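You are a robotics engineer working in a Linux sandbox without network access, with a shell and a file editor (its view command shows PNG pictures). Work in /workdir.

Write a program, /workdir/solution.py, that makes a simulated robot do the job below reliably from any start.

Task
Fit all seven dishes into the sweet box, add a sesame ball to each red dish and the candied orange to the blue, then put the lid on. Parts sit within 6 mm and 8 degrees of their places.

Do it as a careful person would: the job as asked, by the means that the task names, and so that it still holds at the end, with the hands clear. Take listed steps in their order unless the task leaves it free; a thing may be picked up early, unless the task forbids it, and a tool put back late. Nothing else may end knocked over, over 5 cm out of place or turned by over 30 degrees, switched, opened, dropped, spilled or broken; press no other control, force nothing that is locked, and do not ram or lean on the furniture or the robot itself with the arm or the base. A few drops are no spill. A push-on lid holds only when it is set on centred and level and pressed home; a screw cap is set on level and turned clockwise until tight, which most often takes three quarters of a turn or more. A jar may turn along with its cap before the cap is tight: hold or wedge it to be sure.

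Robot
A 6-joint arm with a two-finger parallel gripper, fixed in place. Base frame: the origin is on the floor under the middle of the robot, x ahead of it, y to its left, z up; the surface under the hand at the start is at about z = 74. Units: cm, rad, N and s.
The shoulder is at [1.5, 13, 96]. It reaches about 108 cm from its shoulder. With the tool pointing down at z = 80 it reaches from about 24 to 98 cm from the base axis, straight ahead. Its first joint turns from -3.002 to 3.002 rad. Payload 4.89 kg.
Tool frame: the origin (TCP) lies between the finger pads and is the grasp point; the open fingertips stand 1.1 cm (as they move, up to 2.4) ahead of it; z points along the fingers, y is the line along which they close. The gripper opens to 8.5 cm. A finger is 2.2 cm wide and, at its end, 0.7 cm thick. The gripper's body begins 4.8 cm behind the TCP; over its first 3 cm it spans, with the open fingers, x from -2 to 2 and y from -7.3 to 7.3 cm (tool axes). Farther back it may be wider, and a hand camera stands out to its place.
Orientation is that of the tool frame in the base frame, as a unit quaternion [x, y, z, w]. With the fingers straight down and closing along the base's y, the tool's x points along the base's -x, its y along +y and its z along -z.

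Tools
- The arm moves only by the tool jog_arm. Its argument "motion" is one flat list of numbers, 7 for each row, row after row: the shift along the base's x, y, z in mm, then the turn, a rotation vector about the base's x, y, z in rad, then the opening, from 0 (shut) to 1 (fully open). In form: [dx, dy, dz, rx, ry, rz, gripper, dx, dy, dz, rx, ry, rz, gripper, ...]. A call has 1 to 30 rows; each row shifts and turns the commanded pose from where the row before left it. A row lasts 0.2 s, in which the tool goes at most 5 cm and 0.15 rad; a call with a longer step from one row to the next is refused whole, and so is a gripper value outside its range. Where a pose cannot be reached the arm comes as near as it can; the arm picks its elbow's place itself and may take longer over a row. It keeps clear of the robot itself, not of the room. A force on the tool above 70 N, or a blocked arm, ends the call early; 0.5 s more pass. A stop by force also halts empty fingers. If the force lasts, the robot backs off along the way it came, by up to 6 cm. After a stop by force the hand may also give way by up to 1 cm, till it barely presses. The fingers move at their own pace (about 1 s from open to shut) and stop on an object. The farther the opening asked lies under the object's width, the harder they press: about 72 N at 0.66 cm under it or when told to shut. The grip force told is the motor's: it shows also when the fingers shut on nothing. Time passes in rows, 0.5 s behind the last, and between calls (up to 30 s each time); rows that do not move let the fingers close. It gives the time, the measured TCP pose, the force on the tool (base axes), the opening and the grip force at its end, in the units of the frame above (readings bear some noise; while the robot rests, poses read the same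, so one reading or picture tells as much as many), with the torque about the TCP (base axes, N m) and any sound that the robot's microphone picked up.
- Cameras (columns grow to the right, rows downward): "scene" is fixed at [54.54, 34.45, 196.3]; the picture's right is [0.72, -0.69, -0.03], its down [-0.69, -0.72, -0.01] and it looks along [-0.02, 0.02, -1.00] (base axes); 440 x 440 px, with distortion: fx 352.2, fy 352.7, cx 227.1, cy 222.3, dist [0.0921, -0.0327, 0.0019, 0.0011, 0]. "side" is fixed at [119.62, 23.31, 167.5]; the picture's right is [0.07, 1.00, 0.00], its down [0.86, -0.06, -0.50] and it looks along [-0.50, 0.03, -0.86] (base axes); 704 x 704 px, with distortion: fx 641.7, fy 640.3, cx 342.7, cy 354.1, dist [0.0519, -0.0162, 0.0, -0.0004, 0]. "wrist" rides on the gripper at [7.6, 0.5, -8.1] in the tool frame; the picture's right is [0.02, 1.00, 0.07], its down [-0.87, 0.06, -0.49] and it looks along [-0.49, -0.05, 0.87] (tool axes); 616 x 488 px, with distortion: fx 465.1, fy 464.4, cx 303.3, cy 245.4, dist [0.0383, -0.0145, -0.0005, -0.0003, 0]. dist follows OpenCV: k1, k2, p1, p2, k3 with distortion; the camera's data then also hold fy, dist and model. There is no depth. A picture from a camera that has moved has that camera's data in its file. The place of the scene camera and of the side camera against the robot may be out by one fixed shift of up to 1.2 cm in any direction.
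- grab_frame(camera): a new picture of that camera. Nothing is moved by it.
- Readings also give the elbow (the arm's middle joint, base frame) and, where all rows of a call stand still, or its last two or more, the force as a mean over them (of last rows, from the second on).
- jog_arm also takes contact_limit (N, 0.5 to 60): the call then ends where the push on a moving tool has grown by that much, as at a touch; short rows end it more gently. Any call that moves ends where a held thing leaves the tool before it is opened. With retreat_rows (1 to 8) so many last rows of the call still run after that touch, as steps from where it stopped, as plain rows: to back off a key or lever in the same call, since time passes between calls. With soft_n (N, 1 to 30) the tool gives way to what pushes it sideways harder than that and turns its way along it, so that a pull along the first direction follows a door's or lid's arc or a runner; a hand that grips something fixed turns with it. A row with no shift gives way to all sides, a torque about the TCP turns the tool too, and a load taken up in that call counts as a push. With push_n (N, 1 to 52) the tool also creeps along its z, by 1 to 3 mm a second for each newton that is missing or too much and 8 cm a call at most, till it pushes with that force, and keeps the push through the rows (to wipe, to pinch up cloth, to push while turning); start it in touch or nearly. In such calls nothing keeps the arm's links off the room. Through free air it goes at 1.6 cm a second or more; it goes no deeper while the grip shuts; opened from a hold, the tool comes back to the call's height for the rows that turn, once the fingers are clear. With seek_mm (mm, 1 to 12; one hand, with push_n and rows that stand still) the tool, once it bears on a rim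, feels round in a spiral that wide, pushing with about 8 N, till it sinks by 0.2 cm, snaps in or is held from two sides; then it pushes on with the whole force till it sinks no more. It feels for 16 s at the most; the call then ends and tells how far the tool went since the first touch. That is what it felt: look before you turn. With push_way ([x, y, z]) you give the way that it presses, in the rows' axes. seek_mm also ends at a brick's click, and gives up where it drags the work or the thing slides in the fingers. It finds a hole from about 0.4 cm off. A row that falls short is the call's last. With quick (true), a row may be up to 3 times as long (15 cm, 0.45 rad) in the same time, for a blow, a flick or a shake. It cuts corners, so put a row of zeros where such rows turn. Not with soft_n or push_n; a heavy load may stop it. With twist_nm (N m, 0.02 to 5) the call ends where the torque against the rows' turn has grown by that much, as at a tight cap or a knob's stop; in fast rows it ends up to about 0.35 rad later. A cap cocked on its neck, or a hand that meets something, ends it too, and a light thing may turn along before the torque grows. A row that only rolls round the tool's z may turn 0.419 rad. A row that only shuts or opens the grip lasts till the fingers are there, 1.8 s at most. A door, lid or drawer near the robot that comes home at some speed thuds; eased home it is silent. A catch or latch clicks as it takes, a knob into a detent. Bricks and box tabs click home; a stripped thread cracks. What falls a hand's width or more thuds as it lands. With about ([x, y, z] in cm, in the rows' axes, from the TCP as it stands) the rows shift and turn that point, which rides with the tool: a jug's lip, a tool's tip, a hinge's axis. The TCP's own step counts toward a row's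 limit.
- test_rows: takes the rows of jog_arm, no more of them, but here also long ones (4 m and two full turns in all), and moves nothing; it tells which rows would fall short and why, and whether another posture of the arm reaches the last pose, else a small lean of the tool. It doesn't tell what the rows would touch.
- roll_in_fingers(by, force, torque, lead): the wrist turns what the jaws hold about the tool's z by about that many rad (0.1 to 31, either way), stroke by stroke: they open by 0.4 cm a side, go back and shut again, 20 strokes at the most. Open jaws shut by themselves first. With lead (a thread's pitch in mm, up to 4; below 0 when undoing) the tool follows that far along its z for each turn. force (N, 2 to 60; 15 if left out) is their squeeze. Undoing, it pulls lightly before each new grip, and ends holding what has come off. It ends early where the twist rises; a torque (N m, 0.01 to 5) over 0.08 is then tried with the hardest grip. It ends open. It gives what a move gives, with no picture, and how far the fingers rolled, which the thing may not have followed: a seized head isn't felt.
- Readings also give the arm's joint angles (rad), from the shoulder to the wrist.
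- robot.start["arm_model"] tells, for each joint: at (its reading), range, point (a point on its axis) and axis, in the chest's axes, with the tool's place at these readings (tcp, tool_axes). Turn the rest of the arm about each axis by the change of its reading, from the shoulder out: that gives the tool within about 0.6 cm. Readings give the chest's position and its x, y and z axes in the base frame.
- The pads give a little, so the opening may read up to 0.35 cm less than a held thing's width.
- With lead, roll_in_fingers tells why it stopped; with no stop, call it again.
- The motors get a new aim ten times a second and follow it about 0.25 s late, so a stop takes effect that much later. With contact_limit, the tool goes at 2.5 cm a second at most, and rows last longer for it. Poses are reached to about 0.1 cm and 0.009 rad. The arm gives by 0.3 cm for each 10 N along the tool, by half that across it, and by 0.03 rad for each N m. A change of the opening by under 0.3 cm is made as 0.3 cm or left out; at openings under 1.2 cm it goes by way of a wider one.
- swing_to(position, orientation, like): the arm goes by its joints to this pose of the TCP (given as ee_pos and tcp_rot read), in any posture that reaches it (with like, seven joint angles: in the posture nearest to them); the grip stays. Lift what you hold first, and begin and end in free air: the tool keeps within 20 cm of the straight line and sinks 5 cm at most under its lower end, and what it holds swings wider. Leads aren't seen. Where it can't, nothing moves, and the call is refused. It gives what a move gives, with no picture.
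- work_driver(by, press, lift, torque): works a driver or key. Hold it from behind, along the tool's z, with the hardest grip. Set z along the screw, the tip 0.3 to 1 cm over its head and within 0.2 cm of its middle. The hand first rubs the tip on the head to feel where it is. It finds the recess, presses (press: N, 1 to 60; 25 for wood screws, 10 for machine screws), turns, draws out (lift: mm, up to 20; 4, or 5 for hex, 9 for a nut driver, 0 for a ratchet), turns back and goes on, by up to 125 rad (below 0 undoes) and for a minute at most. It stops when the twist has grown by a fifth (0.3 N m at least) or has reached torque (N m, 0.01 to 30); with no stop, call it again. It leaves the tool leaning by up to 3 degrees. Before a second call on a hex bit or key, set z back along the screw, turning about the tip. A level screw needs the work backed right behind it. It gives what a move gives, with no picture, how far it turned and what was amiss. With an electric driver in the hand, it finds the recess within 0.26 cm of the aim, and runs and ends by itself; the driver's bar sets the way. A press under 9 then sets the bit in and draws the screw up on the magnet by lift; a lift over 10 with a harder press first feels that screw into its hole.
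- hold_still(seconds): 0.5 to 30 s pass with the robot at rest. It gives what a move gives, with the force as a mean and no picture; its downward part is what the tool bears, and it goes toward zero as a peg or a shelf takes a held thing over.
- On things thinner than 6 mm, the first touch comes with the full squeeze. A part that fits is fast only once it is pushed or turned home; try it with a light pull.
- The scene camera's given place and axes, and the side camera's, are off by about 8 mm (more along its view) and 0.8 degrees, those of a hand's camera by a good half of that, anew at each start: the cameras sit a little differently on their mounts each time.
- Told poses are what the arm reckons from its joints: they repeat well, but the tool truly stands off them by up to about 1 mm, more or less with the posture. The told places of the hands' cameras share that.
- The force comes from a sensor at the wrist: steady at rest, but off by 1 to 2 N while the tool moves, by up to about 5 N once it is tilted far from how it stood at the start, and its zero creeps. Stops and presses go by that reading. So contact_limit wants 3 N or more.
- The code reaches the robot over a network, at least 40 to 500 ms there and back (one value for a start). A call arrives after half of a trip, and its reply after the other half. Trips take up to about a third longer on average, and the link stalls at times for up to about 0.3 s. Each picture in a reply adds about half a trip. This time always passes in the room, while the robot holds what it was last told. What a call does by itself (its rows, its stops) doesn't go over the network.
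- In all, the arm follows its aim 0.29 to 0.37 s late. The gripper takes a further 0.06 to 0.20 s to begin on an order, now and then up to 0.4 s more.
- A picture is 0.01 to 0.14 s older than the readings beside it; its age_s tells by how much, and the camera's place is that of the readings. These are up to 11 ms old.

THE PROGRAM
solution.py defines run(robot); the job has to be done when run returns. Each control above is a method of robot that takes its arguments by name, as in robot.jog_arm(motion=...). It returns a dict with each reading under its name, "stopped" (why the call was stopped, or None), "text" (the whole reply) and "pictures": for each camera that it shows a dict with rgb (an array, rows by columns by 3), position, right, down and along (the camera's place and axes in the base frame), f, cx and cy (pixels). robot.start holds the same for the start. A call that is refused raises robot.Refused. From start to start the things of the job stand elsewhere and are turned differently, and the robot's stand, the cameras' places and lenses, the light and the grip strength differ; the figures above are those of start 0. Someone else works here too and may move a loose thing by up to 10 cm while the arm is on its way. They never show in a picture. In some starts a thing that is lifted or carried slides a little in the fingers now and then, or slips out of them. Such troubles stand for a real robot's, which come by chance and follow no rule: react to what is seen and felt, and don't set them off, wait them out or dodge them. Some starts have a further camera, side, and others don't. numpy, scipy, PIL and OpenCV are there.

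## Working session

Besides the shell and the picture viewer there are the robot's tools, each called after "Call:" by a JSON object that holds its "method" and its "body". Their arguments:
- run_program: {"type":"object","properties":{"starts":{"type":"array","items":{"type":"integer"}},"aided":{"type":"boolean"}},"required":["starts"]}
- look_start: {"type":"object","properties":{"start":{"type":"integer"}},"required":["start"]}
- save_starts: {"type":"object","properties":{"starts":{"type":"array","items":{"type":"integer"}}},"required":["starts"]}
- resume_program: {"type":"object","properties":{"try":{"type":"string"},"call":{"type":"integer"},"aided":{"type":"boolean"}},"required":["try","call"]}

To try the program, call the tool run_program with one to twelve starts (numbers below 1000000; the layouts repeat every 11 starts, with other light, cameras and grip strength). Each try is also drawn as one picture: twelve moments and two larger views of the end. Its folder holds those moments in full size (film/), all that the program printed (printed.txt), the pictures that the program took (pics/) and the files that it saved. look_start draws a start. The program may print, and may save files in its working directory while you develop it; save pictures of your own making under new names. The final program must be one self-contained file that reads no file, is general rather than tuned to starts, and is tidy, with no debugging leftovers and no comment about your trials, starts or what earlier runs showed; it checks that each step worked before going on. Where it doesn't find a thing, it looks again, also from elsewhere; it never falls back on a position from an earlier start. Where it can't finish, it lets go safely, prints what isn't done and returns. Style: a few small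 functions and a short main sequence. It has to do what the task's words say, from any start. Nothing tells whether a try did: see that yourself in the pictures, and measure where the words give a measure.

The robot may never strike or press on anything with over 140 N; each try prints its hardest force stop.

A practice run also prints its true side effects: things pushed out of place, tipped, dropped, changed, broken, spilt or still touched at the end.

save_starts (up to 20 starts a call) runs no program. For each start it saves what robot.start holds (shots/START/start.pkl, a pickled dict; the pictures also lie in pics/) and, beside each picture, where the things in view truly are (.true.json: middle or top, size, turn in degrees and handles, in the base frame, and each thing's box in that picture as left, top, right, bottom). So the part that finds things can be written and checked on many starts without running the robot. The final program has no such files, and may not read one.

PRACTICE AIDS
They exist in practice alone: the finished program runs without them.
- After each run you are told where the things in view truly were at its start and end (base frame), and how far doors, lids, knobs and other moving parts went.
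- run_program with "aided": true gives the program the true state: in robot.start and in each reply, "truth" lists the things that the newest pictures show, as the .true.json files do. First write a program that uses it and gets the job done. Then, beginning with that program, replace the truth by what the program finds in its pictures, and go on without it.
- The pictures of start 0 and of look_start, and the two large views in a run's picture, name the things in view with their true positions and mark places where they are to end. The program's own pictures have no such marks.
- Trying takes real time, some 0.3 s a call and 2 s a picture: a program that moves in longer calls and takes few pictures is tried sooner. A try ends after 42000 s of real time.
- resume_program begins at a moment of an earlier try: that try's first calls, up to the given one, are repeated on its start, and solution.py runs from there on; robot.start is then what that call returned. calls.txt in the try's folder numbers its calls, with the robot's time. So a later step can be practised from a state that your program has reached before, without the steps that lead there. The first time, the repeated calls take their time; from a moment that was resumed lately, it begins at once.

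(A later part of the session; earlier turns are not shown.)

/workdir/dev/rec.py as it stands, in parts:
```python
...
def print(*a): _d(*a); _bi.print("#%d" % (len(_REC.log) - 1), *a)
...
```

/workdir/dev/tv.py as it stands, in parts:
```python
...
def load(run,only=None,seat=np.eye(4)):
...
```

```bash
cd /workdir && cat src/5_handling.py src/6_main.py
```

```text
# ---------------------------------------------------------------- choosing a grasp

@dataclass(frozen=True)
class Hold:
    """How a kind of thing is held."""
    height: float   # of the pinched spot above its foot
    width: float    # between the pads
    bite: float     # how far the fingertips reach past that spot
    before: float   # room between the pads on the way to it
    after: float    # and on letting go


HOLD = dict.fromkeys(DISHES, Hold(DISH_TOP - 0.3, WALL_IN - WALL_OUT, 1.0, 1.5, 1.0)) | {
    "ball": Hold(BALL_TOP / 2, 2 * SWEET_RADIUS, 0.8, 1.4, 0.6),
    "orange": Hold(1.15, 2 * SWEET_RADIUS - 0.15, 0.4, 1.5, 0.32),
    "lid": Hold(KNOB_TOP - 0.6, KNOB_WIDTH, 1.0, 2.0, 2.0),
}
TILTS = (0, 0.15, -0.15, 0.3, -0.3, 0.45, -0.45, 0.6, -0.6, 0.72, -0.72)


def grasps(thing):
    """Tool poses in a thing's frame with their costs, cheapest first: across a dish's wall or the middle of the others."""
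    hold, size, found = HOLD[thing.kind], thing.size, []
    stations = around((0, 0), 16)[:8]
    if thing.kind in DISHES:
        stations = along_sides(inset(OUTLINE[thing.kind], (WALL_IN + WALL_OUT) / 2), 0.5)
    for (x, y, *normal), side, tilt in product(stations, (1, -1), TILTS):
        lever = abs(((x, y) - OUTLINE[thing.kind].mean(0)) @ (normal[1], -normal[0]))
        axes = turn(z=np.arctan2(normal[1], normal[0]) + side * QUARTER) @ DOWN @ turn(y=tilt)
        depth = hold.bite * (1 - 0.9 * abs(tilt)) * size - tip_reach(hold.width * size)
        if lever < 3:
            found.append((4 * abs(tilt) + 0.3 * lever, shift(x * size, y * size, hold.height * size) @ axes @ shift(z=depth)))
    return sorted(found, key=lambda option: option[0])


def hand_points(opening, camera):
    """Points on the fingers and on the housings to both sides of the gripper, in the tool frame."""
    half, tip = opening / 2, tip_reach(opening)
    finger = np.array([*product(np.linspace(-1.1, 1.1, 5), half + np.linspace(0, 0.72, 3), tip - np.arange(0, 3, 0.5)),
                       *((x, half + 1.13 + 0.12 * up, tip - up) for x in (-0.65, 0, 0.65) for up in np.arange(0.65, 4, 0.5))])
    housing = camera + np.array(list(product((-2, 2), repeat=3)))
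    return np.vstack([finger, finger * (1, -1, 1), housing, housing * (-1, 1, 1)])


def strain(bench, thing, grasp, room, obstacles):
    """How awkward a grasp is where the thing stands; infinite if out of reach or blocked."""
    tool = thing.pose @ grasp
    if not bench.arm.reaches(tool, shift(z=9) @ tool):
        return np.inf
    points = apply(tool, hand_points(HOLD[thing.kind].width * thing.size + room, bench.bracket[:3, 3]))
    gap = min(points[:, 2].min() - bench.table, *(other.gap(points) for other in [thing] + obstacles))
    return np.inf if gap < -0.05 else 12 * max(0, 0.55 - gap) ** 2 + 0.04 * bench.arm.posture(tool)[5] ** 2


def best_transfer(bench, thing, goal, obstacles):
    """The easiest (cost, grasp, goal) that suits the thing both where it is and at its goal."""
    hold, best = HOLD[thing.kind], (np.inf, None, None)
    for cost, grasp in grasps(thing):
        if cost < best[0] and (cost := cost + strain(bench, thing, grasp, hold.before, obstacles)) < best[0]:
            options = [(cost + strain(bench, end, grasp, hold.after, obstacles), grasp, end) for end in goal.twins()]
            best = min([best] + options, key=lambda option: option[0])
    return best


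def free_spots(bench, thing):
    """The thing as it could be set down on the roomiest parts of the table within easy reach."""
    table = cv2.convexHull(np.float32(bench.ground))
    points = np.mgrid[-90:90:3.0, -90:90:3.0].reshape(2, -1).T
    points = points[abs(norm(points - bench.arm.shoulder[:2], axis=1) - 64) < 19]
    room = np.min([[cv2.pointPolygonTest(table, tuple(point), True) + 5 for point in points],
                   *(other.outside(at_height(points, bench.table)) for other in bench.others(thing))], axis=0)
    for index, yaw in product(np.argsort(-room)[:4], (0, 0.8, -0.8, 1.6, -1.6, 2.4, -2.4, np.pi)):
        spot = thing.at(shift(*points[index], bench.table) @ turn(z=yaw_of(thing.pose) + yaw))
        if all(other.gap(spot.foot()) > 1.2 for other in bench.others(thing)):
            yield spot


def plan(bench, thing, place):
    """A grasp and a goal: the place itself or, where no upright grasp suits both ends, a spot to grasp it anew."""
    def is_direct(cost, grasp, _):
        return cost < np.inf and (thing.kind in ("ball", "lid") or tilt_of(grasp @ DOWN) < 0.2)

    goal, obstacles = bench.goal(place), bench.others(thing)
    best = best_transfer(bench, thing, goal, obstacles)
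    if not is_direct(*best):
        for spot in free_spots(bench, thing):
            detour = best_transfer(bench, thing, spot, obstacles)
            if detour[0] < best[0] + 0.5 and is_direct(*best_transfer(bench, spot, goal, obstacles)):
                return detour[1:]
    if best[0] == np.inf:
        raise Mishap("there is no way to take hold of it")
    return best[1:]


# ---------------------------------------------------------------- handling

FIRM = (0.02, 0.02, 0.01, 0.001, 0.001, 0.002)  # spreads of a held thing's pose, in the tool's axes
SLID = (0.3, 0.03, 0.2, 0.005, 0.05, 0.005)
ARM_ERROR = (0.04, 0.04, 0.005, 1e-5, 1e-5, 0.001)


class Load:
    """A thing on its way from where it lies to a goal."""

    def __init__(self, bench, thing, grasp, goal):
        self.bench, self.arm, self.hold = bench, bench.arm, HOLD[thing.kind]
        self.thing, self.grasp, self.goal = thing, grasp, goal.pose
        self.held_width, self.drift = None, np.eye(4)

    @property
    def pose(self):
        return self.arm.tool @ inv(self.grasp)

    def is_held(self):
        if self.held_width is None:
            return False
        return self.arm.squeeze > 0.8 if self.thing.kind in SWEETS else self.arm.width > self.held_width / 2

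    def check(self, worked, trouble):
        if not self.is_held():
            raise Mishap("it is not in the fingers")
        if not worked:
            raise Mishap(trouble)

    def pick_up(self):
        arm, thing, width = self.arm, self.thing, self.hold.width * self.thing.size
        arm.opening = width + self.hold.before
        if not arm.travel(shift(z=4) @ thing.pose @ self.grasp, self.bench.skyline + 4):
            raise Mishap("the hand did not get to it")
        seen = refine([self.bench.picture()], thing, (0.1, 0.1, 0.01, 1e-5, 1e-5, 0.005))
        _d("    hover %.2f" % seen.score, (seen.pose - thing.pose)[:3, 3])  # DEBUG
        if seen.score < 0.7:
            raise Mishap("it is no longer where it was")
        arm.move(shift(z=3) @ seen.pose @ self.grasp)
        if not arm.move(seen.pose @ self.grasp, 0.5, contact_limit=5):
            raise Mishap("the fingers met something on their way down")
        self.pinch_gently(width) if thing.kind in SWEETS else arm.grip(0)
        arm.rest()
        self.held_width = arm.width
        _d("    grip", arm.width, arm.squeeze, "%.2f" % width)  # DEBUG
        self.check(abs(arm.width - width) < 0.2 + 0.1 * width, "the fingers did not close on it as they should")

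    def pinch_gently(self, width):
        """Closes in on soft food by steps finer than the jaws make, by way of a wider opening each time."""
        opening = width + 0.05
        while opening > width - 0.7:
            self.arm.grip(opening)
            self.arm.rest()
            _d("      pinch %.2f" % opening, self.arm.width, self.arm.squeeze)  # DEBUG
            if self.arm.squeeze > 2.5:
                return
            opening -= (4.2 - self.arm.squeeze) / 45
            self.arm.grip(opening + 0.45)

    def measure_slide(self, view):
        """Measures how the thing sits in the fingers by now, trying the smaller slides first."""
        pinch, fits = self.arm.tool @ shift(z=1.8), []
        for spread, reaches, swing in ((FIRM, NEAR, 0), (SLID, NEAR, 0), (SLID, FAR, 0), (SLID, FAR, 0.2), (SLID, FAR, -0.2)):
            fits.append(refine([view], self.thing.at(pinch @ turn(y=swing) @ inv(pinch) @ self.pose), spread, reaches, pinch))
        held = next(fit for fit in fits if fit.score >= max(fit.score for fit in fits) - 0.07)
        _e = inv(pinch) @ held.pose @ inv(self.pose) @ pinch  # DEBUG
        _d("    in hand", fits.index(held), np.array([f.score for f in fits[:3]]), "%.2f" % agreement(view, held)[1], _e[:3, 3], twist(np.eye(4), _e), _err(held))  # DEBUG
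        self.check(held.score > 0.7, "it does not show in the fingers")
        self.grasp = inv(held.pose) @ self.arm.tool

    def look(self):
        """Measures the thing in the fingers against the box or dish that is to take it."""
        view, bench = self.bench.picture(), self.bench
        if self.thing.kind not in SWEETS:
            self.measure_slide(view)
        packed = list(bench.packed.values())
        taker = next((dish for dish in packed if dish.outside(self.goal[:3, 3]) < 0), bench.box)
        view = view.without(thing.corners() for thing in [self.thing.at(self.pose)] + packed * (taker is bench.box))
        seen = refine([view], taker, ARM_ERROR, NEAR[1:], self.goal)
        self.drift = seen.pose @ inv(taker.pose)
        _d("    drift", (self.drift @ self.goal - self.goal)[:3, 3], "%.4f  %.2f/%.2f" % (yaw_of(self.drift), *agreement(view, seen)))  # DEBUG
        self.check(seen.score > 0.35 or agreement(view, seen)[1] < 0.12, "the box is no longer as it was")

    def target(self, lift, aside=(0, 0)):
        return shift(*aside, lift) @ self.drift @ self.goal @ self.grasp

    def carry(self):
        lift = self.bench.skyline + 0.7 - self.goal[2, 3]
        self.check(self.arm.travel(self.target(lift), self.target(lift)[2, 3], 2.5), "the arm was stopped on its way")

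    def ease_to(self, lift, aside=(0, 0), limit=5):
        """Moves to a height above the goal. False if it touches something first."""
        arrived = self.arm.move(self.target(lift, aside), 0.4, contact_limit=limit)
        self.check(True, "")
        return arrived

    def touch_down(self, aside=(0, 0), limit=4):
        """Lowers the thing until it bears. True if it got all the way down."""
        if self.ease_to(0.25, aside, limit):
            self.arm.move(self.target(-0.3, aside), 0.08, contact_limit=limit)
        _d("    down %.2f" % (self.pose - self.goal)[2, 3], self.arm.reading["ft_force"])  # DEBUG
        return (self.pose - self.goal)[2, 3] < 0.3

    def fit_dish(self):
        """Sinks the dish a little aside of its neighbours, closes up to them above the box's rim and sets it down."""
        size, foot = self.thing.size, self.thing.at(self.goal).foot()
        neighbours = list(self.bench.packed.values())
        aside = max([(0, 0), *(0.6 * directions(16))],
                    key=lambda way: min((other.outside(foot + (*way, 0)).min() for other in neighbours), default=0))
        self.arm.move(self.target(BALL_TOP * size + 1.2, aside))
        self.check(self.ease_to((BOX_RIM - BOX_FLOOR) * size + 0.6, aside), "something is in its way")
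        for _ in range(3):
            self.ease_to((BOX_RIM - BOX_FLOOR) * size + 0.5, limit=8)
            self.look()
            self.ease_to((BOX_RIM - BOX_FLOOR) * size + 0.15, limit=8)
            if self.touch_down():
                return
        raise Mishap("it does not go down into its place")

    def lay_sweet(self):
        self.arm.move(self.target(DISH_TOP * self.thing.size + 0.5))
        self.look()
        self.ease_to(DISH_TOP * self.thing.size, limit=3)
        self.check(self.ease_to(0.15, limit=3) or (self.pose - self.goal)[2, 3] < 0.5, "something is in its way")

    def seat_lid(self):
        """Lowers the lid over the box and presses it home, feeling round if it comes down on the rim."""
        self.arm.move(self.target(LID_TOP * self.thing.size))
        self.look()
        for aside in [(0, 0), *(0.3 * directions(8))]:
            self.ease_to(2 * self.thing.size, aside)
            if self.touch_down(aside, limit=10):
                return
            self.ease_to(2 * self.thing.size, aside, limit=30)
        raise Mishap("it does not go down over the box")

    def set_down(self):
        self.carry()
        self.look()
        if self.bench.box.outside(self.goal[:3, 3]) > 0:
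            self.check(self.stand(), "something is in its way")
        elif self.thing.kind in DISHES:
            self.fit_dish()
        elif self.thing.kind in SWEETS:
            self.lay_sweet()
        else:
            self.seat_lid()

    def stand(self):
        return self.ease_to(0.1, limit=3) if self.thing.kind in SWEETS else self.touch_down()

    def put_back(self):
        """Returns a thing that is still held to the table."""
        if self.is_held() and norm((self.pose - self.thing.pose)[:3, 3]) > 1:
            from_table = abs(self.thing.pose[2, 3] - self.bench.table) < 0.2
            self.goal = (self.thing if from_table else next(free_spots(self.bench, self.thing), self.thing)).pose
            self.drift = np.eye(4)
            with suppress(Mishap):
                self.carry()
                self.stand()

    def let_go(self):
        """Opens just enough, draws the hand straight up and notes where the thing was left."""
        if self.held_width is not None:
            self.thing.pose = self.pose if self.is_held() else levelled(self.pose, self.bench.table)
            self.arm.grip((self.arm.opening or self.held_width) + self.hold.after)
        self.arm.move(shift(z=2.5) @ self.arm.aim, 0.6)
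        self.arm.move(shift(z=max(0, self.bench.skyline + 4 - self.arm.aim[2, 3])) @ self.arm.aim)
        self.arm.opening = FULL_OPENING


# ---------------------------------------------------------------- the job

ATTEMPTS = 8


def bring(bench, place):
    """Moves one fitting part to its place, or to a better spot on its way there."""
    thing = bench.find(place.kind)
    load = Load(bench, thing, *plan(bench, thing, place))
    _d(place.name, "at", thing.pose[:3, 3], "tilt %.2f" % tilt_of(load.grasp @ DOWN), "to", load.goal[:3, 3])  # DEBUG
    try:
        load.pick_up()
        load.set_down()
    except (Mishap, bench.robot.Refused):
        load.put_back()
        raise
    finally:
        load.let_go()


def pack(bench):
    """Fills the places in their order, looking at the box after each move."""
    attempts = Counter()
    while bench.missing():
        place = bench.missing()[0]
        attempts[place] += 1
        if attempts[place] > ATTEMPTS:
            raise Stuck(f"the {place.name} cannot be put in its place")
        try:
            bring(bench, place)
        except (Mishap, bench.robot.Refused) as trouble:
            print(f"{place.name}: {trouble}")
        _before = set(bench.packed)  # DEBUG
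        bench.inspect()
        if _before - set(bench.packed): print("UNPACKED", [p.name for p in _before - set(bench.packed)])  # DEBUG
        if place in bench.packed: _e = inv(bench.goal(place).pose) @ bench.packed[place].pose; _d("    placed", _e[:3, 3], "%.3f" % yaw_of(_e))  # DEBUG


def run(robot):
    bench = Bench(robot)
    try:
        bench.take_stock()
        _d("table %.2f size %.3f" % (bench.table, bench.size), len(bench.loose))  # DEBUG
        pack(bench)
        print("The box is packed and closed.")
    except (Stuck, robot.Refused) as trouble:
        print(f"Stopped, as {trouble}. Not done: {', '.join(place.name for place in bench.missing())}.")
```

```bash
cd /workdir && cat dev/rec.py dev/tv.py dev/ed.py dev/pin.py dev/exp_grip.py; ls runs | tail -30
```

```text
import pickle as _pickle, traceback as _tb, time as _time
class _Rec:
    def __init__(s, robot):
        s._r = robot; s.start = robot.start; s.Refused = robot.Refused; s.log = [("start", {}, robot.start)]
    def __getattr__(s, name):
        def call(**kw):
            r = getattr(s._r, name)(**kw)
            s.log.append((name, kw, {k: v for k, v in r.items() if k != "pictures"}))
            extra = [l for l in r["text"].split("\n") if l.startswith(("stopped", "out of", "sound", "heard")) or "thud" in l]
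            if extra: (_d if "changed by as much" in extra[0] and len(extra) == 1 else print)("  ", [e[:70] for e in extra if "changed by as much" not in e] or "touch", r.get("ee_pos"), r.get("gripper_width"))
            return r
        return call
_run = run
import builtins as _bi
def _d(*a): _bi.print("#%d" % (len(_REC.log) - 1), *a, file=open("debug.txt", "a"))
def print(*a): _d(*a); _bi.print("#%d" % (len(_REC.log) - 1), *a)
def _err(t):
    T = [x for x in _REC.log[-1][2].get("truth") or [] if t.kind in x["name"]]
    if not T: return ""
    c = t.middle
    if len(OUTLINE[t.kind]) == 3: c = apply(t.pose, (0, T[0]["size"][1] / 2 + (WALL_OUT + OUTLINE[t.kind][0, 1]) * t.size, TOP[t.kind] / 2 * t.size))
    x = min(T, key=lambda x: norm(c - x["centre"]))
    return "ERR %s tilt %.0f/%s" % ((c - x["centre"]).round(2), np.degrees(tilt_of(t.pose)), x.get("tilt"))
_init = Bench.__init__
def _keep(self, robot):
    global _B
    _B = self; _init(self, robot)
Bench.__init__ = _keep
def run(robot):
    global _REC
    _REC = _Rec(robot); np.set_printoptions(suppress=True, precision=3, linewidth=200)
    try: _run(_REC)
    except Exception: print(_tb.format_exc())
    _pickle.dump(_REC.log, open("log.pkl", "wb"))
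    _pickle.dump(dict(seat=_B.seat, box=_B.box.pose, size=_B.size), open("state.pkl", "wb"))
import pickle,json,time,glob,sys
for f in sorted(glob.glob('/workdir/src/*.py')): exec(compile(open(f).read(),f,'exec'))
np.set_printoptions(suppress=True,precision=3,linewidth=200)
KN={'large dish':'large','medium dish':'medium','small dish':'small','square dish':'square','slanted dish':'slanted','sesame ball':'ball','candied orange':'orange','box lid':'lid','sweet box':'box'}
def truth(i):
    T={}
    for j in range(i%11,40,11):
        for f in glob.glob(f'/workdir/shots/{j}/pics/*.true.json'):
            for x in json.load(open(f))['things']: T[(x['name'],round(x['centre'][0]),round(x['centre'][1]))]=x
    T=list(T.values()); s=[x['size'][0] for x in T if x['name']=='box lid'][0]/21.13; z=T[0]['foot_top_z'][0]; out=[]
    for x in T:
        k=KN[x['name']]; P=shift(*x['centre'][:2],z)@turn(z=np.radians(x['yaw']))
        if len(OUTLINE[k])==3: P=P@shift(y=-x['size'][1]/2-WALL_OUT*s-OUTLINE[k][0,1]*s)
        if not any(o.kind==k and apart(o.pose,P)<1 for o in out): out.append(Thing(k,P,s))
    return out,z,s
def load(run,only=None,seat=np.eye(4)):
    log=pickle.load(open(f'/workdir/runs/{run}/log.pkl','rb')); views=[]; last=None
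    files=iter(sorted(glob.glob(f'/workdir/runs/{run}/pics/*_wrist.png'),key=lambda f:int(f.split('/')[-1].split('_')[0]))[1:])
    for i,(name,kw,r) in enumerate(log):
        if 'ee_pos' in r: last=r
        if name=='grab_frame' and kw['camera']=='wrist':
            f=next(files)[:-4]
            if only is not None and i not in only: continue
            p=json.load(open(f+'.json')); p['rgb']=cv2.imread(f+'.png')[:,:,::-1]
            v=View(p,seat); v.tool=frame(Rotation.from_quat(last['tcp_rot']).as_matrix(),last['ee_pos']); v.n=i; v.truth=r.get('truth'); v.reading=last
            v=v.without(apply(v.tool,finger_blocks(last['gripper_width'])))
            views.append(v)
    return log,views
def draw(v,things,scale=1):
    im=v.rgb[:,:,::-1].astype(np.uint8).copy(); im[v.clear==0]//=2
    for t in things:
        px,_=outline_in(v,t); o,f,s=find_edges(v,t,.1)
        for p,ff,oo in zip(px,f,o): cv2.circle(im,tuple(np.rint(p*4).clip(-1e5,1e5).astype(int).tolist()),3,(0,255,0) if ff and abs(oo)<1.5 else (255,0,255),-1,cv2.LINE_AA,2)
        cv2.putText(im,'%s %.2f'%(t.kind,t.score),tuple(px.mean(0).clip(-1e4,1e4).astype(int).tolist()),0,.5,(255,255,255),1)
    cv2.putText(im,str(getattr(v,'n','')),(5,25),0,.9,(255,255,255),2)
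    return cv2.resize(im,None,fx=scale,fy=scale,interpolation=cv2.INTER_AREA)
def mont(ims,n=3):
    ims=list(ims)
    while len(ims)%n: ims.append(ims[0]*0)
    cv2.imwrite('/workdir/dev/a.png',np.vstack([np.hstack(ims[k:k+n]) for k in range(0,len(ims),n)]))

class Done(BaseException): pass
class Replay:
    """Feeds a logged run back to the program (valid while the program makes the same calls)."""
    class Refused(Exception): pass
    def __init__(s,run,stop=10**9):
        s.full=pickle.load(open(f'/workdir/runs/{run}/log.pkl','rb')); s.start=s.full[0][2]; s.log=s.full[:1]; s.stop=stop
        s.files={c:iter(sorted(glob.glob(f'/workdir/runs/{run}/pics/*_{c}.png'),key=lambda f:int(f.split('/')[-1].split('_')[0]))[1:]) for c in ('wrist','scene')}
    def __getattr__(s,name):
        def call(**kw):
            if len(s.log)>=min(s.stop,len(s.full)): raise Done
            n,k,r=s.full[len(s.log)]
            if n!=name: print('diverged at',len(s.log),n,name); raise Done
            s.log.append((n,k,r))
            if n=='grab_frame':
                f=next(s.files[k['camera']])[:-4]; p=json.load(open(f+'.json')); p['rgb']=cv2.imread(f+'.png')[:,:,::-1]; r=dict(r,pictures={k['camera']:p})
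            return r
        return call
def stock(run):
    global _REC
    _REC=Replay(run); b=Bench(_REC); b.take_stock(); return b
def state(run): return pickle.load(open(f'/workdir/runs/{run}/state.pkl','rb'))
def crop(v,t,R=7,N=260):
    c=v.project(t.middle); r=R*v.zoom(t.middle); k=N/2/r
    M=np.array([[k,0,N/2-k*c[0]],[0,k,N/2-k*c[1]]]); im=cv2.warpAffine(v.rgb[:,:,::-1].astype(np.uint8),M,(N,N),flags=cv2.INTER_CUBIC)
    px,ac=outline_in(v,t); o,f,s=find_edges(v,t,.3 if t.kind in SWEETS else .1)
    for p,ff,oo,a in zip(px,f,o,ac):
        q=p*k+M[:,2]; cv2.circle(im,tuple(np.rint(q*4).clip(-1e5,1e5).astype(int).tolist()),3,(0,255,0) if ff and abs(oo)<1.2 else (255,0,0) if ff else (255,0,255),-1,cv2.LINE_AA,2)
    cv2.putText(im,str(getattr(v,'n','')),(3,14),0,.5,(255,255,255),1)
    return im

def _d(*a): print(*a)
def _err(t): return ''
def sub(f,*pairs):
    f='/workdir/src/'+f; s=open(f).read()
    for a,b in zip(pairs[::2],pairs[1::2]):
        assert s.count(a)==1,(s.count(a),a)
        s=s.replace(a,b)
    open(f,'w').write(s)
def between(f,a,b,new):
    f='/workdir/src/'+f; s=open(f).read(); i=s.index(a); j=s.index(b,i+1) if b else len(s)
    open(f,'w').write(s[:i]+new+s[j:])
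from tv import *
def show(r,a,b):
    log=pickle.load(open(f'../runs/{r}/log.pkl','rb')); print(r,end=': ')
    for i in range(a,b):
        n,k,x=log[i]
        if n!='grab_frame': print(('\n  %d c%.2f:'%(i,k['motion'][-1]*8.5) if 'motion' in k else '')+' %.2f/%.1f'%(x['gripper_width'],x['gripper_force'])+('!' if x['stopped'] else ''),end='')
    print()
if __name__=='__main__':
  for f in sorted(glob.glob('../runs/01[1-9]_*/log.pkl')):
    log=pickle.load(open(f,'rb'))
    print(f[8:20],[(i,x['gripper_width'],x['gripper_force']) for i,(n,k,x) in enumerate(log) if n!='grab_frame' and 3.25<x['gripper_width']<5 and x['gripper_force']>4.6])
def run(robot):
    b = Bench(robot); a = b.arm
    out = []
    for step in (0.36, 0.45, 0.55, 0.7):
        for k in range(8):
            c = 4.0 - 0.013 * k
            a.grip(c + step); w0 = a.width - c - step; a.grip(c); out.append("%d,%d" % (100 * w0, 100 * (a.width - c)))
        out.append("\n")
    _d(" ".join(out))
    T = [t for t in robot.start["truth"] if t["name"] in ("sesame ball", "candied orange")]
    for t, step in zip(T, (0.45, 0.9, 0.62)):
        z = t["foot_top_z"][0]; p = shift(*t["centre"][:2], z + 0.8 + 2.3) @ turn(z=a.bearing(t["centre"])) @ DOWN
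        a.opening = 5.5; a.travel(p, z + 15); a.rest(); out = []
        c = t["size"][0] - 0.05
        for k in range(30):
            a.grip(c + step); a.grip(c); s = "%.2f: %.2f/%.1f%s" % (c, a.width, a.squeeze, "!" if _REC.log[-1][0] == "hold_still" else ""); a.rest(); out.append(s + " %.2f/%.1f" % (a.width, a.squeeze))
            if a.squeeze < 4: c -= 0.025
        _d(t["name"], t["size"], step, " | ".join(out))
        a.grip(5.5); a.move(shift(z=12) @ a.aim)
002_start1
003_start7
004_start1
005_start1
006_start1
007_start1
008_start1
010_start11
010_start21
010_start6
010_start7
010_start8
010_start9
011_start100
012_start101
012_start106
012_start111
013_start102
013_start103
013_start104
013_start105
013_start107
013_start109
014_start102
014_start109
```

```bash
cd /workdir && cat runs/014_start102/debug.txt; echo; cat runs/014_start109/debug.txt; ls runs/014_start109
```

```text
#65 4,0 5,1 6,2 -3,3 -1,5 0,6 0,-3 2,-1 
 3,0 4,1 -2,2 -1,3 0,5 1,6 2,-3 4,-1 
 3,0 5,1 6,2 -3,3 -1,5 0,6 0,-3 2,-1 
 -3,0 -2,1 -1,2 0,3 1,5 2,6 3,-3 -1,-1 

#108    ['stopped in row 1: the held thing left the tool; the commanded pose is '] [61.83, 4.04, 76.58] 3.59
#121    ['stopped in row 1: the held thing left the tool; the commanded pose is '] [61.84, 4.04, 76.55] 3.51
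#131    ['stopped in row 1: the held thing left the tool; the commanded pose is '] [61.85, 4.04, 76.53] 3.48
#135    ['stopped in row 1: the held thing left the tool; the commanded pose is '] [61.86, 4.03, 76.56] 3.96
#142    ['stopped in row 1: the held thing left the tool; the commanded pose is '] [61.86, 4.04, 76.55] 3.4
#149    ['stopped in row 1: the held thing left the tool; the commanded pose is '] [61.86, 4.04, 76.58] 3.4
#153    ['stopped in row 1: the held thing left the tool; the commanded pose is '] [61.84, 4.04, 76.56] 3.37
#157    ['stopped in row 1: the held thing left the tool; the commanded pose is '] [61.84, 4.04, 76.6] 3.85
#165 sesame ball [3.9, 3.7, 3.4] 0.45 3.85: 3.89/0.0 3.89/0.1 | 3.83: 3.89/0.0 3.89/0.0 | 3.80: 3.77/0.0 3.77/0.1 | 3.78: 3.77/0.0 3.77/0.1 | 3.75: 3.77/0.1 3.77/0.0 | 3.73: 3.77/0.2 3.77/0.1 | 3.70: 3.74/0.4 3.74/0.9 | 3.68: 3.74/0.7 3.74/0.5 | 3.65: 3.66/1.3 3.66/0.9 | 3.63: 3.74/1.1 3.74/0.2 | 3.60: 3.66/1.2 3.66/1.1 | 3.58: 3.66/1.8 3.66/1.4 | 3.55: 3.66/2.3 3.66/2.3 | 3.53: 3.59/0.7! 3.59/1.0 | 3.50: 3.55/2.1 3.55/1.9 | 3.48: 3.55/2.1 3.55/1.9 | 3.45: 3.55/2.4 3.55/2.6 | 3.43: 3.51/1.7! 3.51/1.4 | 3.40: 3.48/1.8 3.48/2.3 | 3.38: 3.48/2.4 3.48/2.2 | 3.35: 3.48/2.7! 3.48/2.4 | 3.33: 3.44/2.8! 3.44/1.8 | 3.30: 3.29/21.2 3.26/20.4 | 3.30: 3.40/2.4! 3.40/2.2 | 3.28: 3.40/2.4 3.40/2.1 | 3.25: 3.37/2.3! 3.37/2.6 | 3.23: 3.37/3.1! 3.37/2.5 | 3.20: 4.07/0.1! 3.33/2.4 | 3.18: 3.29/4.8 3.29/4.3 | 3.18: 3.33/3.8 3.33/3.7
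#210    ['stopped in row 1: the held thing left the tool; the commanded pose is '] [53.09, 23.24, 76.58] 3.66
#260 sesame ball [3.9, 3.7, 3.4] 0.9 3.85: 3.89/0.0 3.89/0.0 | 3.83: 3.89/0.1 3.89/0.0 | 3.80: 3.77/0.0 3.77/0.1 | 3.78: 3.77/0.0 3.77/0.0 | 3.75: 3.77/0.0 3.77/0.1 | 3.73: 3.77/0.1 3.77/0.1 | 3.70: 3.74/1.2 3.74/0.8 | 3.68: 3.77/0.4 3.77/0.1 | 3.65: 3.74/1.3 3.74/1.1 | 3.63: 3.74/1.8 3.74/2.0 | 3.60: 3.74/2.4 3.74/1.9 | 3.58: 3.66/2.4 3.66/2.4 | 3.55: 3.66/2.3 3.66/2.1 | 3.53: 3.66/2.8! 3.66/3.1 | 3.50: 3.63/4.9 3.63/5.0 | 3.50: 3.66/3.5 3.66/3.3 | 3.48: 3.63/4.6 3.63/4.6 | 3.48: 3.63/5.0 3.63/5.5 | 3.48: 3.66/3.6 3.66/3.8 | 3.45: 3.63/4.3 3.63/4.9 | 3.45: 3.63/6.0 3.63/6.1 | 3.45: 3.66/3.7 3.66/4.0 | 3.45: 3.63/4.3 3.63/4.2 | 3.45: 3.63/6.1 3.63/5.9 | 3.45: 3.66/3.8 3.66/4.1 | 3.45: 3.63/4.8 3.63/4.1 | 3.45: 3.63/5.4 3.63/5.7 | 3.45: 3.63/5.2 3.63/5.3 | 3.45: 3.63/6.4 3.63/6.0 | 3.45: 3.63/5.5 3.63/5.8
#299    ['stopped in row 1: the held thing left the tool; the commanded pose is '] [37.51, 69.78, 76.54] 3.92
#355 candied orange [3.9, 3.9, 1.8] 0.62 3.85: 3.89/0.1 3.89/0.1 | 3.83: 3.89/0.0 3.89/0.1 | 3.80: 3.77/0.7 3.77/0.2 | 3.78: 3.77/0.0 3.77/0.0 | 3.75: 3.77/0.0 3.77/0.1 | 3.73: 3.81/0.1 3.81/0.1 | 3.70: 3.77/1.1 3.77/1.2 | 3.68: 3.74/2.1 3.74/1.9 | 3.65: 3.74/2.5 3.74/2.4 | 3.63: 3.74/2.6 3.74/1.6 | 3.60: 3.74/2.5 3.74/2.3 | 3.58: 4.51/0.2! 3.74/2.9 | 3.55: 3.66/4.6 3.66/5.0 | 3.55: 3.66/3.1 3.66/3.7 | 3.53: 3.63/5.4 3.63/5.1 | 3.53: 3.66/3.6 3.66/3.7 | 3.50: 3.66/4.6 3.66/4.2 | 3.50: 3.63/5.0 3.63/5.3 | 3.50: 3.66/5.2 3.66/5.2 | 3.50: 3.66/5.7 3.66/4.9 | 3.50: 3.66/4.9 3.66/5.4 | 3.50: 3.63/5.3 3.63/5.5 | 3.50: 3.66/5.5 3.66/5.8 | 3.50: 3.66/5.3 3.66/5.7 | 3.50: 3.63/5.6 3.66/5.1 | 3.50: 3.66/6.2 3.66/6.3 | 3.50: 3.66/5.7 3.66/5.2 | 3.50: 3.66/5.2 3.66/5.6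 | 3.50: 3.66/5.3 3.66/5.2 | 3.50: 3.66/5.7 3.66/5.7

#65 5,0 6,0 7,1 -4,2 -2,4 -1,5 0,-3 1,-1 
 1,0 3,0 -1,1 0,2 1,4 2,5 3,-3 5,-1 
 4,0 6,0 -5,1 -4,2 -2,4 -1,5 0,-3 1,-1 
 -2,0 0,0 0,1 1,2 3,4 4,5 5,-3 0,-1 

#93    ['stopped in row 1: the held thing left the tool; the commanded pose is '] [12.55, 73.0, 77.44] 4.43
#106    ['stopped in row 1: the held thing left the tool; the commanded pose is '] [12.55, 72.99, 77.42] 4.03
#131    ['stopped in row 1: the held thing left the tool; the commanded pose is '] [12.55, 72.98, 77.4] 3.93
#144    ['stopped in row 1: the held thing left the tool; the commanded pose is '] [12.54, 73.0, 77.33] 3.89
#151    ['stopped in row 1: the held thing left the tool; the commanded pose is '] [12.54, 73.0, 77.29] 3.76
#162 sesame ball [4.4, 4.2, 3.7] 0.45 4.35: 4.41/0.1 4.41/0.1 | 4.33: 4.41/0.0 4.41/0.0 | 4.30: 4.33/0.3 4.33/0.5 | 4.27: 4.33/0.4 4.33/0.6 | 4.25: 4.33/0.2 4.33/0.5 | 4.22: 4.28/2.3 4.28/2.3 | 4.20: 4.20/6.2 4.20/7.2 | 4.20: 4.28/1.9 4.28/2.3 | 4.17: 4.20/1.0! 4.20/0.8 | 4.15: 4.20/1.1 4.20/0.5 | 4.12: 4.20/0.3 4.20/0.4 | 4.10: 4.16/2.5 4.16/2.3 | 4.07: 4.03/0.0! 4.03/0.2 | 4.05: 4.03/0.1 4.03/0.2 | 4.02: 4.03/0.1 4.03/0.1 | 4.00: 4.03/0.2 4.03/0.1 | 3.97: 3.99/1.5 3.99/1.7 | 3.95: 3.99/1.2 3.99/1.5 | 3.92: 3.99/0.9 3.99/0.6 | 3.90: 3.97/2.1 3.97/2.2 | 3.87: 3.93/2.3! 3.93/2.8 | 3.85: 3.84/7.8 3.84/8.0 | 3.85: 3.93/2.1 3.93/2.2 | 3.82: 3.93/3.8 3.93/3.4 | 3.80: 3.89/1.5! 3.89/1.4 | 3.77: 3.84/3.0 3.84/3.0 | 3.75: 3.76/1.6! 3.76/0.7 | 3.72: 3.76/0.8 3.76/1.3 | 3.70: 3.80/0.3 3.80/1.0 | 3.67: 3.76/2.6 3.76/2.0
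#216    ['stopped in row 1: the held thing left the tool; the commanded pose is '] [21.69, 89.47, 77.48] 3.97
#247    ['stopped in row 1: the held thing left the tool; the commanded pose is '] [21.67, 89.43, 77.5] 3.72
#258 sesame ball [4.4, 4.2, 3.7] 0.9 4.35: 4.41/0.0 4.41/0.0 | 4.33: 4.33/0.0 4.33/0.1 | 4.30: 4.33/0.0 4.33/0.1 | 4.27: 4.33/0.1 4.33/0.1 | 4.25: 4.33/0.0 4.33/0.1 | 4.22: 4.20/0.0 4.20/0.1 | 4.20: 4.20/0.1 4.20/0.0 | 4.17: 4.20/0.0 4.20/0.0 | 4.15: 4.20/0.1 4.20/0.1 | 4.12: 4.16/1.2 4.16/0.8 | 4.10: 4.16/1.0 4.16/0.8 | 4.07: 4.16/0.9 4.16/0.6 | 4.05: 4.12/2.1 4.12/2.5 | 4.02: 4.12/1.3 4.12/1.5 | 4.00: 4.07/3.3 4.07/2.7 | 3.97: 4.07/4.4 4.07/4.0 | 3.97: 3.97/0.1! 3.97/0.0 | 3.95: 3.97/0.1 3.97/0.1 | 3.92: 3.97/0.0 3.97/0.0 | 3.90: 3.97/0.1 3.97/0.1 | 3.87: 3.89/0.3 3.89/0.5 | 3.85: 3.89/0.5 3.89/0.7 | 3.82: 3.89/0.1 3.89/0.4 | 3.80: 3.84/1.8 3.84/2.0 | 3.77: 3.89/1.3 3.89/1.5 | 3.75: 3.84/3.0 3.84/2.8 | 3.72: 3.76/0.0! 3.76/0.1 | 3.70: 3.76/0.5 3.76/0.0 | 3.67: 3.72/1.4 3.72/1.6 | 3.65: 3.72/0.7 3.72/1.4
#300    ['stopped in row 1: the held thing left the tool; the commanded pose is '] [33.1, 51.74, 77.43] 3.99
#331    ['stopped in row 1: the held thing left the tool; the commanded pose is '] [33.09, 51.75, 77.47] 3.93
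#354 candied orange [4.4, 4.4, 2.0] 0.62 4.35: 4.41/0.0 4.41/0.0 | 4.33: 4.41/0.1 4.41/0.0 | 4.30: 4.28/0.1 4.28/0.2 | 4.27: 4.28/0.0 4.28/0.0 | 4.25: 4.28/0.0 4.28/0.0 | 4.22: 4.20/0.7 4.20/0.8 | 4.20: 4.20/0.8 4.20/0.3 | 4.17: 4.20/0.4 4.20/0.3 | 4.15: 4.20/0.0 4.20/0.5 | 4.12: 4.16/0.9 4.16/1.2 | 4.10: 4.16/1.3 4.16/1.8 | 4.07: 4.12/2.5 4.12/2.4 | 4.05: 4.03/0.0! 4.03/0.1 | 4.02: 4.03/0.1 4.03/0.1 | 4.00: 4.03/0.0 4.03/0.1 | 3.97: 3.97/0.8 3.97/0.7 | 3.95: 3.97/0.2 3.97/0.7 | 3.92: 3.97/0.2 3.97/0.5 | 3.90: 3.93/1.5 3.93/1.9 | 3.87: 3.93/1.0 3.93/0.2 | 3.85: 3.93/1.0 3.93/0.8 | 3.82: 3.89/2.3 3.89/2.0 | 3.80: 3.80/0.1! 3.80/0.1 | 3.77: 3.80/0.0 3.80/0.1 | 3.75: 3.80/0.1 3.80/0.0 | 3.72: 3.72/0.6 3.72/0.5 | 3.70: 3.72/0.3 3.72/1.0 | 3.67: 3.76/0.7 3.72/0.4 | 3.65: 3.67/1.9 3.67/1.8 | 3.62: 3.72/1.3 3.72/1.5
calls.txt
debug.txt
film
film.png
log.pkl
pics
printed.txt
solution.py
state.pkl
```

```bash
cd /workdir && for r in runs/013_start* runs/012_start1{06,11}; do echo == $r; grep -E "pinch|grip [3-4]|ball at|orange at" $r/debug.txt | sed -e 's/  */ /g' | awk '/ at /{printf "\n%s %s %s: ", $1,$2,$3; next} {printf "[%s %s %s] ", $3,$4,$5}'; echo; grep -E "grip 0" $r/debug.txt | head -1; done
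```

```text
== runs/013_start102

#389 first sesame: [4.01 3.96 0.0] [3.92 3.89 0.0] [3.83 3.89 0.1] [3.74 3.77 0.1] [3.64 3.74 0.7] [3.57 3.63 0.9] [3.49 3.55 0.3] [3.41 3.48 0.9] [3.33 3.44 1.5] [3.27 4.22 0.0] [3.59 0.0 3.96] 
#443 first sesame: [4.01 4.03 0.1] [3.92 3.92 0.1] [3.83 3.85 0.1] [3.74 3.74 0.0] [3.65 3.63 0.1] [3.56 3.51 0.2] [3.47 3.44 0.5] [3.38 3.4 0.7] [3.31 3.4 1.4] [3.66 0.1 3.96] 
#491 first sesame: [4.01 4.0 0.0] [3.92 3.89 0.1] [3.83 3.89 0.1] [3.74 3.81 0.1] [3.65 3.66 0.1] [3.56 3.59 0.1] [3.46 3.48 0.0] [3.37 3.44 0.5] [3.29 3.37 2.0] [3.63 0.1 3.96] 
#540 first sesame: [4.01 4.03 0.0] [3.92 3.92 0.0] [3.83 3.85 0.1] [3.74 3.74 0.0] [3.64 3.63 0.1] [3.55 3.51 0.0] [3.46 3.44 0.7] [3.38 3.44 0.1] [3.29 3.37 1.8] [3.77 0.0 3.96] 
#589 first sesame: [4.01 4.03 0.0] [3.92 3.92 0.2] [3.83 3.85 0.1] [3.74 3.74 0.1] [3.65 3.63 0.1] [3.56 3.51 0.1] [3.47 3.44 0.0] [3.37 3.4 1.6] [3.32 3.4 2.1] [3.27 3.37 2.0] [3.63 0.0 3.96] 
#640 first sesame: [4.01 4.03 0.0] [3.92 3.92 0.1] [3.83 3.85 0.2] [3.74 3.74 0.1] [3.65 3.63 0.1] [3.56 3.51 0.1] [3.47 3.44 0.3] [3.38 3.44 0.1] [3.29 3.4 1.7] [3.66 0.0 3.96] 
#689 first sesame: [4.01 4.03 0.1] [3.92 3.92 0.1] [3.83 3.85 0.0] [3.74 3.74 0.0] [3.64 3.63 0.1] [3.55 3.51 0.0] [3.46 3.44 0.3] [3.37 3.4 0.7] [3.30 3.4 1.7] [3.66 0.0 3.96] 
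#737 first sesame: [4.01 4.0 0.0] [3.92 3.92 0.1] [3.83 3.81 0.0] [3.74 3.74 0.0] [3.64 3.59 0.0] [3.55 3.51 0.0] [3.46 3.44 0.4] [3.37 3.4 1.4] [3.31 3.4 1.9] [3.77 0.0 3.96] 
#84     grip 0.37 21.5 0.31
== runs/013_start103

#317 first sesame: [4.39 4.4 0.1] [4.30 4.32 0.2] [4.21 4.28 1.5] [4.15 4.24 3.2] [4.24 3.0 4.34] 
#357 second sesame: [4.39 4.4 0.4] [4.31 4.28 0.1] [4.21 4.2 0.0] [4.12 4.12 1.0] [4.05 4.12 0.7] [3.97 4.0 0.0] [3.88 3.88 0.0] [3.79 3.8 0.4] [3.70 3.76 3.0] [3.76 2.9 4.34] 
#413 second sesame: [4.39 4.4 0.0] [4.30 4.32 0.1] [4.21 4.24 0.1] [4.11 4.12 0.1] [4.02 4.04 0.1] [3.93 3.92 0.0] [3.84 3.84 0.4] [3.75 3.8 2.0] [3.71 3.8 1.4] [3.64 3.64 0.0] [4.0 0.0 4.34] 
#84     grip 0.4 84.6 0.34
== runs/013_start104

#441 first sesame: [3.98 4.01 0.1] [3.89 3.88 0.0] [3.80 3.81 0.1] [3.71 3.77 1.7] [3.65 3.77 3.6] [3.77 3.3 3.93] 
#484 second sesame: [3.98 4.01 0.0] [3.89 3.88 0.0] [3.80 3.81 0.1] [3.70 3.71 0.7] [3.63 3.71 3.1] [3.71 1.9 3.93] 
#527 candied orange: [3.83 3.88 0.0] [3.74 3.81 0.0] [3.64 3.77 1.3] [3.58 3.71 3.3] [3.71 2.8 3.78] 
#84     grip 0.37 43.7 0.31
== runs/013_start105

#345 first sesame: [4.19 4.23 0.1] [4.10 4.12 0.0] [4.00 4.03 0.1] [3.91 3.95 0.8] [3.84 3.92 2.3] [3.80 3.92 3.3] [3.92 3.0 4.14] 
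#392 second sesame: [4.19 4.23 0.0] [4.10 4.12 0.1] [4.00 4.03 0.2] [3.92 3.95 0.6] [3.84 3.92 2.5] [3.80 3.89 2.8] [3.89 3.0 4.14] 
#438 candied orange: [4.03 4.09 0.0] [3.94 4.0 0.5] [3.85 3.95 1.3] [3.79 3.89 3.3] [3.89 3.3 3.98] 
#473 candied orange: [4.03 4.0 0.0] [3.94 3.92 0.2] [3.85 3.89 2.1] [3.80 3.89 1.3] [3.74 3.81 1.7] [3.68 3.81 3.5] [3.81 3.4 3.98] 
#84     grip 0.36 52.9 0.33
== runs/013_start107

#458 first sesame: [4.29 4.33 0.1] [4.20 4.26 0.1] [4.11 4.22 1.5] [4.05 4.14 3.2] [4.14 3.9 4.24] 
#499 second sesame: [4.29 4.29 0.0] [4.20 4.22 0.9] [4.12 4.14 2.2] [4.08 4.14 1.9] [4.03 4.14 3.1] [4.14 4.2 4.24] 
#542 candied orange: [4.13 4.14 0.1] [4.03 4.07 0.9] [3.96 4.03 1.7] [3.91 3.99 3.5] [3.99 3.7 4.08] [3.0 89.4 3.01] 
#101     grip 0.34 85.4 0.33
== runs/013_start109

#438 first sesame: [4.42 4.43 0.1] [4.33 4.33 0.1] [4.24 4.24 0.0] [4.15 4.16 1.5] [4.09 4.16 3.1] [4.16 3.0 4.37] 
#481 second sesame: [4.42 4.41 0.0] [4.33 4.33 0.9] [4.26 4.33 0.6] [4.18 4.24 1.9] [4.12 4.2 3.1] [4.2 2.5 4.37] 
#526 candied orange: [4.25 4.24 0.0] [4.16 4.16 1.0] [4.09 4.16 0.3] [4.00 4.03 0.1] [3.91 3.97 0.0] [3.82 3.84 0.0] [3.72 3.8 1.7] [3.67 3.76 3.2] [3.76 3.4 4.20] 
#85     grip 0.4 61.6 0.34
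== runs/012_start106

== runs/012_start111
grep: runs/012_start106/debug.txt: No such file or directory
grep: runs/012_start106/debug.txt: No such file or directory
grep: runs/012_start111/debug.txt: No such file or directory
grep: runs/012_start111/debug.txt: No such file or directory
```

```bash
cd /workdir/dev && cat > q.py <<'E'
import pickle,sys
def show(r,a,b):
    log=pickle.load(open(f'../runs/{r}/log.pkl','rb')); print(r)
    for i in range(a,b):
        n,k,x=log[i]
        if n=='grab_frame': continue
        print(i,n[:4],'c%.3f'%(k['motion'][-1]*8.5) if 'motion' in k else '      ','dt %.2f'%(x['time']-log[i-1][2].get('time',0)),x['gripper_width'],x['gripper_force'],x['ft_force'],x['ee_pos'],'!' if x['stopped'] else '')
    return log
log=show('014_start109',80,110)
print(log[93][2]['text']); print(log[87][2]['text'])
log=show('014_start102',128,163)
E
python3 q.py
```

```text
014_start109
80 jog_ c4.700 dt 1.30 4.72 0.1 [-0.1, -0.2, 0.6] [12.56, 72.99, 77.47] 
81 jog_ c4.250 dt 1.20 4.33 0.2 [-0.2, -0.1, 0.8] [12.56, 72.99, 77.48] 
82 hold        dt 1.30 4.33 0.5 [-0.1, -0.1, 0.6] [12.56, 72.99, 77.48] 
83 jog_ c4.675 dt 1.80 4.72 0.0 [-0.2, -0.2, 0.4] [12.56, 72.99, 77.48] 
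84 jog_ c4.225 dt 1.40 4.28 2.3 [-0.2, 0.1, 0.8] [12.56, 73.0, 77.49] 
85 hold        dt 1.20 4.28 2.3 [-0.1, 0.1, 0.7] [12.56, 72.99, 77.49] 
86 jog_ c4.650 dt 1.40 4.64 0.0 [0.0, -0.1, 0.4] [12.56, 72.99, 77.48] 
87 jog_ c4.200 dt 1.30 4.2 6.2 [0.0, 0.0, 0.9] [12.56, 73.0, 77.52] 
88 hold        dt 1.30 4.2 7.2 [0.0, 0.1, 1.4] [12.56, 73.0, 77.52] 
89 jog_ c4.650 dt 1.30 4.68 0.1 [-0.1, 0.1, 0.4] [12.56, 73.0, 77.51] 
90 jog_ c4.200 dt 1.40 4.28 1.9 [0.0, 0.2, 0.8] [12.54, 73.01, 77.53] 
91 hold        dt 1.30 4.28 2.3 [-0.1, 0.1, 0.9] [12.54, 73.01, 77.53] 
92 jog_ c4.625 dt 1.70 4.64 0.2 [0.2, 0.2, 0.3] [12.54, 73.01, 77.53] 
93 jog_ c4.175 dt 1.80 4.43 0.1 [0.0, 0.1, 0.3] [12.55, 73.0, 77.44] !
94 hold        dt 1.20 4.2 1.0 [0.0, 0.2, 0.7] [12.55, 73.0, 77.45] 
95 hold        dt 1.30 4.2 0.8 [-0.1, 0.2, 0.6] [12.55, 73.0, 77.45] 
96 jog_ c4.600 dt 1.30 4.64 0.1 [0.1, 0.2, 0.2] [12.55, 73.0, 77.45] 
97 jog_ c4.150 dt 1.40 4.2 1.1 [0.3, 0.1, 0.5] [12.55, 73.0, 77.46] 
98 hold        dt 1.30 4.2 0.5 [0.0, 0.1, 0.4] [12.55, 73.0, 77.46] 
99 jog_ c4.575 dt 1.30 4.56 0.1 [0.1, 0.0, 0.5] [12.55, 73.0, 77.46] 
100 jog_ c4.125 dt 1.40 4.2 0.3 [0.0, 0.0, 0.4] [12.55, 73.0, 77.46] 
101 hold        dt 1.20 4.2 0.4 [0.0, 0.0, 0.6] [12.55, 73.0, 77.46] 
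102 jog_ c4.550 dt 1.80 4.6 0.0 [-0.1, 0.0, 0.4] [12.55, 73.0, 77.46] 
103 jog_ c4.100 dt 1.40 4.16 2.5 [0.1, 0.3, 0.7] [12.55, 73.0, 77.47] 
104 hold        dt 1.30 4.16 2.3 [0.1, 0.0, 0.7] [12.55, 73.0, 77.47] 
105 jog_ c4.525 dt 1.30 4.51 0.1 [0.1, 0.2, 0.3] [12.55, 73.0, 77.47] 
106 jog_ c4.075 dt 1.90 4.03 0.1 [0.4, 0.2, 0.2] [12.55, 72.99, 77.42] !
107 hold        dt 1.30 4.03 0.0 [0.1, 0.3, 0.6] [12.55, 72.99, 77.43] 
108 hold        dt 1.20 4.03 0.2 [0.4, 0.3, 0.5] [12.55, 72.99, 77.43] 
109 jog_ c4.500 dt 1.30 4.56 0.0 [0.3, 0.3, 0.4] [12.55, 72.99, 77.43] 
time: 138.3
ee_pos: [12.55, 73.0, 77.44]
tcp_rot: [-0.674, 0.739, 0.0, 0.001]
ft_force: [0.0, 0.1, 0.3]
mean force: [0.03, -0.04, 0.99]
ft_torque: [-0.01, -0.01, 0.01]
gripper_width: 4.43
gripper_force: 0.1
joint angles: [1.299, 0.81, 0.0, 1.408, 2.22, 1.573, -0.18]
elbow: [13.61, 29.81, 125.31]
joints allow a turn about the tool's z of: [3.142, -2.793]
chest position: [-0.01, 0.01, 96.0]
chest axes: [[1.0, 0.0, 0.0], [0.0, 1.0, 0.0], [0.0, 0.0, 1.0]]
stopped in row 1: the held thing left the tool; the commanded pose is now the measured one
time: 129.5
ee_pos: [12.56, 73.0, 77.52]
tcp_rot: [-0.674, 0.739, -0.001, 0.002]
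ft_force: [0.0, 0.0, 0.9]
mean force: [-0.11, -0.02, 0.73]
ft_torque: [-0.02, -0.01, -0.01]
gripper_width: 4.2
gripper_force: 6.2
joint angles: [1.299, 0.81, 0.0, 1.408, 2.218, 1.573, -0.18]
elbow: [13.61, 29.81, 125.31]
joints allow a turn about the tool's z of: [3.142, -2.793]
chest position: [-0.01, 0.01, 96.0]
chest axes: [[1.0, 0.0, 0.0], [0.0, 1.0, 0.0], [0.0, 0.0, 1.0]]
014_start102
128 jog_ c3.375 dt 1.60 3.48 2.4 [-0.5, 0.0, 0.2] [61.84, 4.04, 76.57] 
129 hold        dt 1.40 3.48 2.2 [0.0, 0.5, 0.2] [61.84, 4.04, 76.57] 
130 jog_ c3.800 dt 2.10 3.77 0.0 [-0.2, 0.0, 0.5] [61.84, 4.04, 76.57] 
131 jog_ c3.350 dt 2.30 3.48 2.8 [-0.2, -0.2, -0.1] [61.85, 4.04, 76.53] !
132 hold        dt 1.50 3.48 2.7 [-0.2, -0.1, 0.2] [61.85, 4.04, 76.53] 
133 hold        dt 1.50 3.48 2.4 [-0.4, -0.2, 0.0] [61.85, 4.04, 76.53] 
134 jog_ c3.775 dt 2.10 3.74 0.0 [-0.4, 0.0, 0.0] [61.86, 4.04, 76.53] 
135 jog_ c3.325 dt 2.50 3.96 1.2 [-0.3, -0.2, 0.1] [61.86, 4.03, 76.56] !
136 hold        dt 1.50 3.44 2.8 [-0.3, 0.2, 0.3] [61.85, 4.04, 76.58] 
137 hold        dt 1.40 3.44 1.8 [-0.3, -0.5, 0.1] [61.86, 4.03, 76.58] 
138 jog_ c3.750 dt 2.10 3.81 0.0 [-0.6, 0.0, 0.2] [61.86, 4.03, 76.58] 
139 jog_ c3.300 dt 1.60 3.29 21.2 [-0.4, 0.0, 0.6] [61.84, 4.05, 76.59] 
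140 hold        dt 1.50 3.26 20.4 [0.3, -0.2, 0.6] [61.86, 4.04, 76.53] 
141 jog_ c3.750 dt 2.10 3.77 0.1 [0.2, -0.3, 0.1] [61.86, 4.04, 76.53] 
142 jog_ c3.300 dt 2.20 3.4 2.5 [0.3, -0.4, -0.1] [61.86, 4.04, 76.55] !
143 hold        dt 1.50 3.4 2.4 [0.0, -0.5, -0.4] [61.86, 4.04, 76.55] 
144 hold        dt 1.50 3.4 2.2 [-0.1, -0.4, 0.1] [61.86, 4.04, 76.55] 
145 jog_ c3.725 dt 2.20 3.77 0.0 [0.2, -0.3, -0.1] [61.86, 4.04, 76.55] 
146 jog_ c3.275 dt 1.50 3.4 2.4 [0.0, -0.3, 0.2] [61.86, 4.04, 76.55] 
147 hold        dt 1.50 3.4 2.1 [0.2, -0.2, -0.1] [61.86, 4.04, 76.55] 
148 jog_ c3.700 dt 2.10 3.66 0.1 [0.0, -0.3, -0.1] [61.86, 4.04, 76.55] 
149 jog_ c3.250 dt 2.60 3.4 2.1 [0.1, -0.2, -0.2] [61.86, 4.04, 76.58] !
150 hold        dt 1.60 3.37 2.3 [-0.1, -0.6, 0.1] [61.85, 4.04, 76.6] 
151 hold        dt 1.50 3.37 2.6 [0.1, -0.3, 0.1] [61.85, 4.04, 76.6] 
152 jog_ c3.675 dt 2.10 3.63 0.1 [0.0, -0.6, 0.3] [61.85, 4.04, 76.6] 
153 jog_ c3.225 dt 3.30 3.37 1.6 [-0.7, -0.4, 0.8] [61.84, 4.04, 76.56] !
154 hold        dt 1.60 3.37 3.1 [-0.7, -0.3, 0.5] [61.84, 4.04, 76.58] 
155 hold        dt 1.40 3.37 2.5 [-0.9, -0.1, 0.5] [61.84, 4.04, 76.58] 
156 jog_ c3.650 dt 2.10 3.63 0.0 [-0.7, -0.2, 0.6] [61.84, 4.04, 76.58] 
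157 jog_ c3.200 dt 2.70 3.85 1.4 [-0.7, 0.0, 0.8] [61.84, 4.04, 76.6] !
158 hold        dt 1.50 4.07 0.1 [-0.8, -0.5, 0.6] [61.84, 4.04, 76.63] 
159 hold        dt 1.50 3.33 2.4 [-0.8, -0.2, 0.5] [61.84, 4.04, 76.63] 
160 jog_ c3.625 dt 2.10 3.59 0.0 [-0.7, -0.5, 0.7] [61.84, 4.04, 76.63] 
161 jog_ c3.175 dt 1.80 3.29 4.8 [-0.9, -0.1, 0.9] [61.84, 4.04, 76.64] 
162 hold        dt 1.50 3.29 4.3 [-0.5, -0.6, 0.9] [61.84, 4.04, 76.64] 
```

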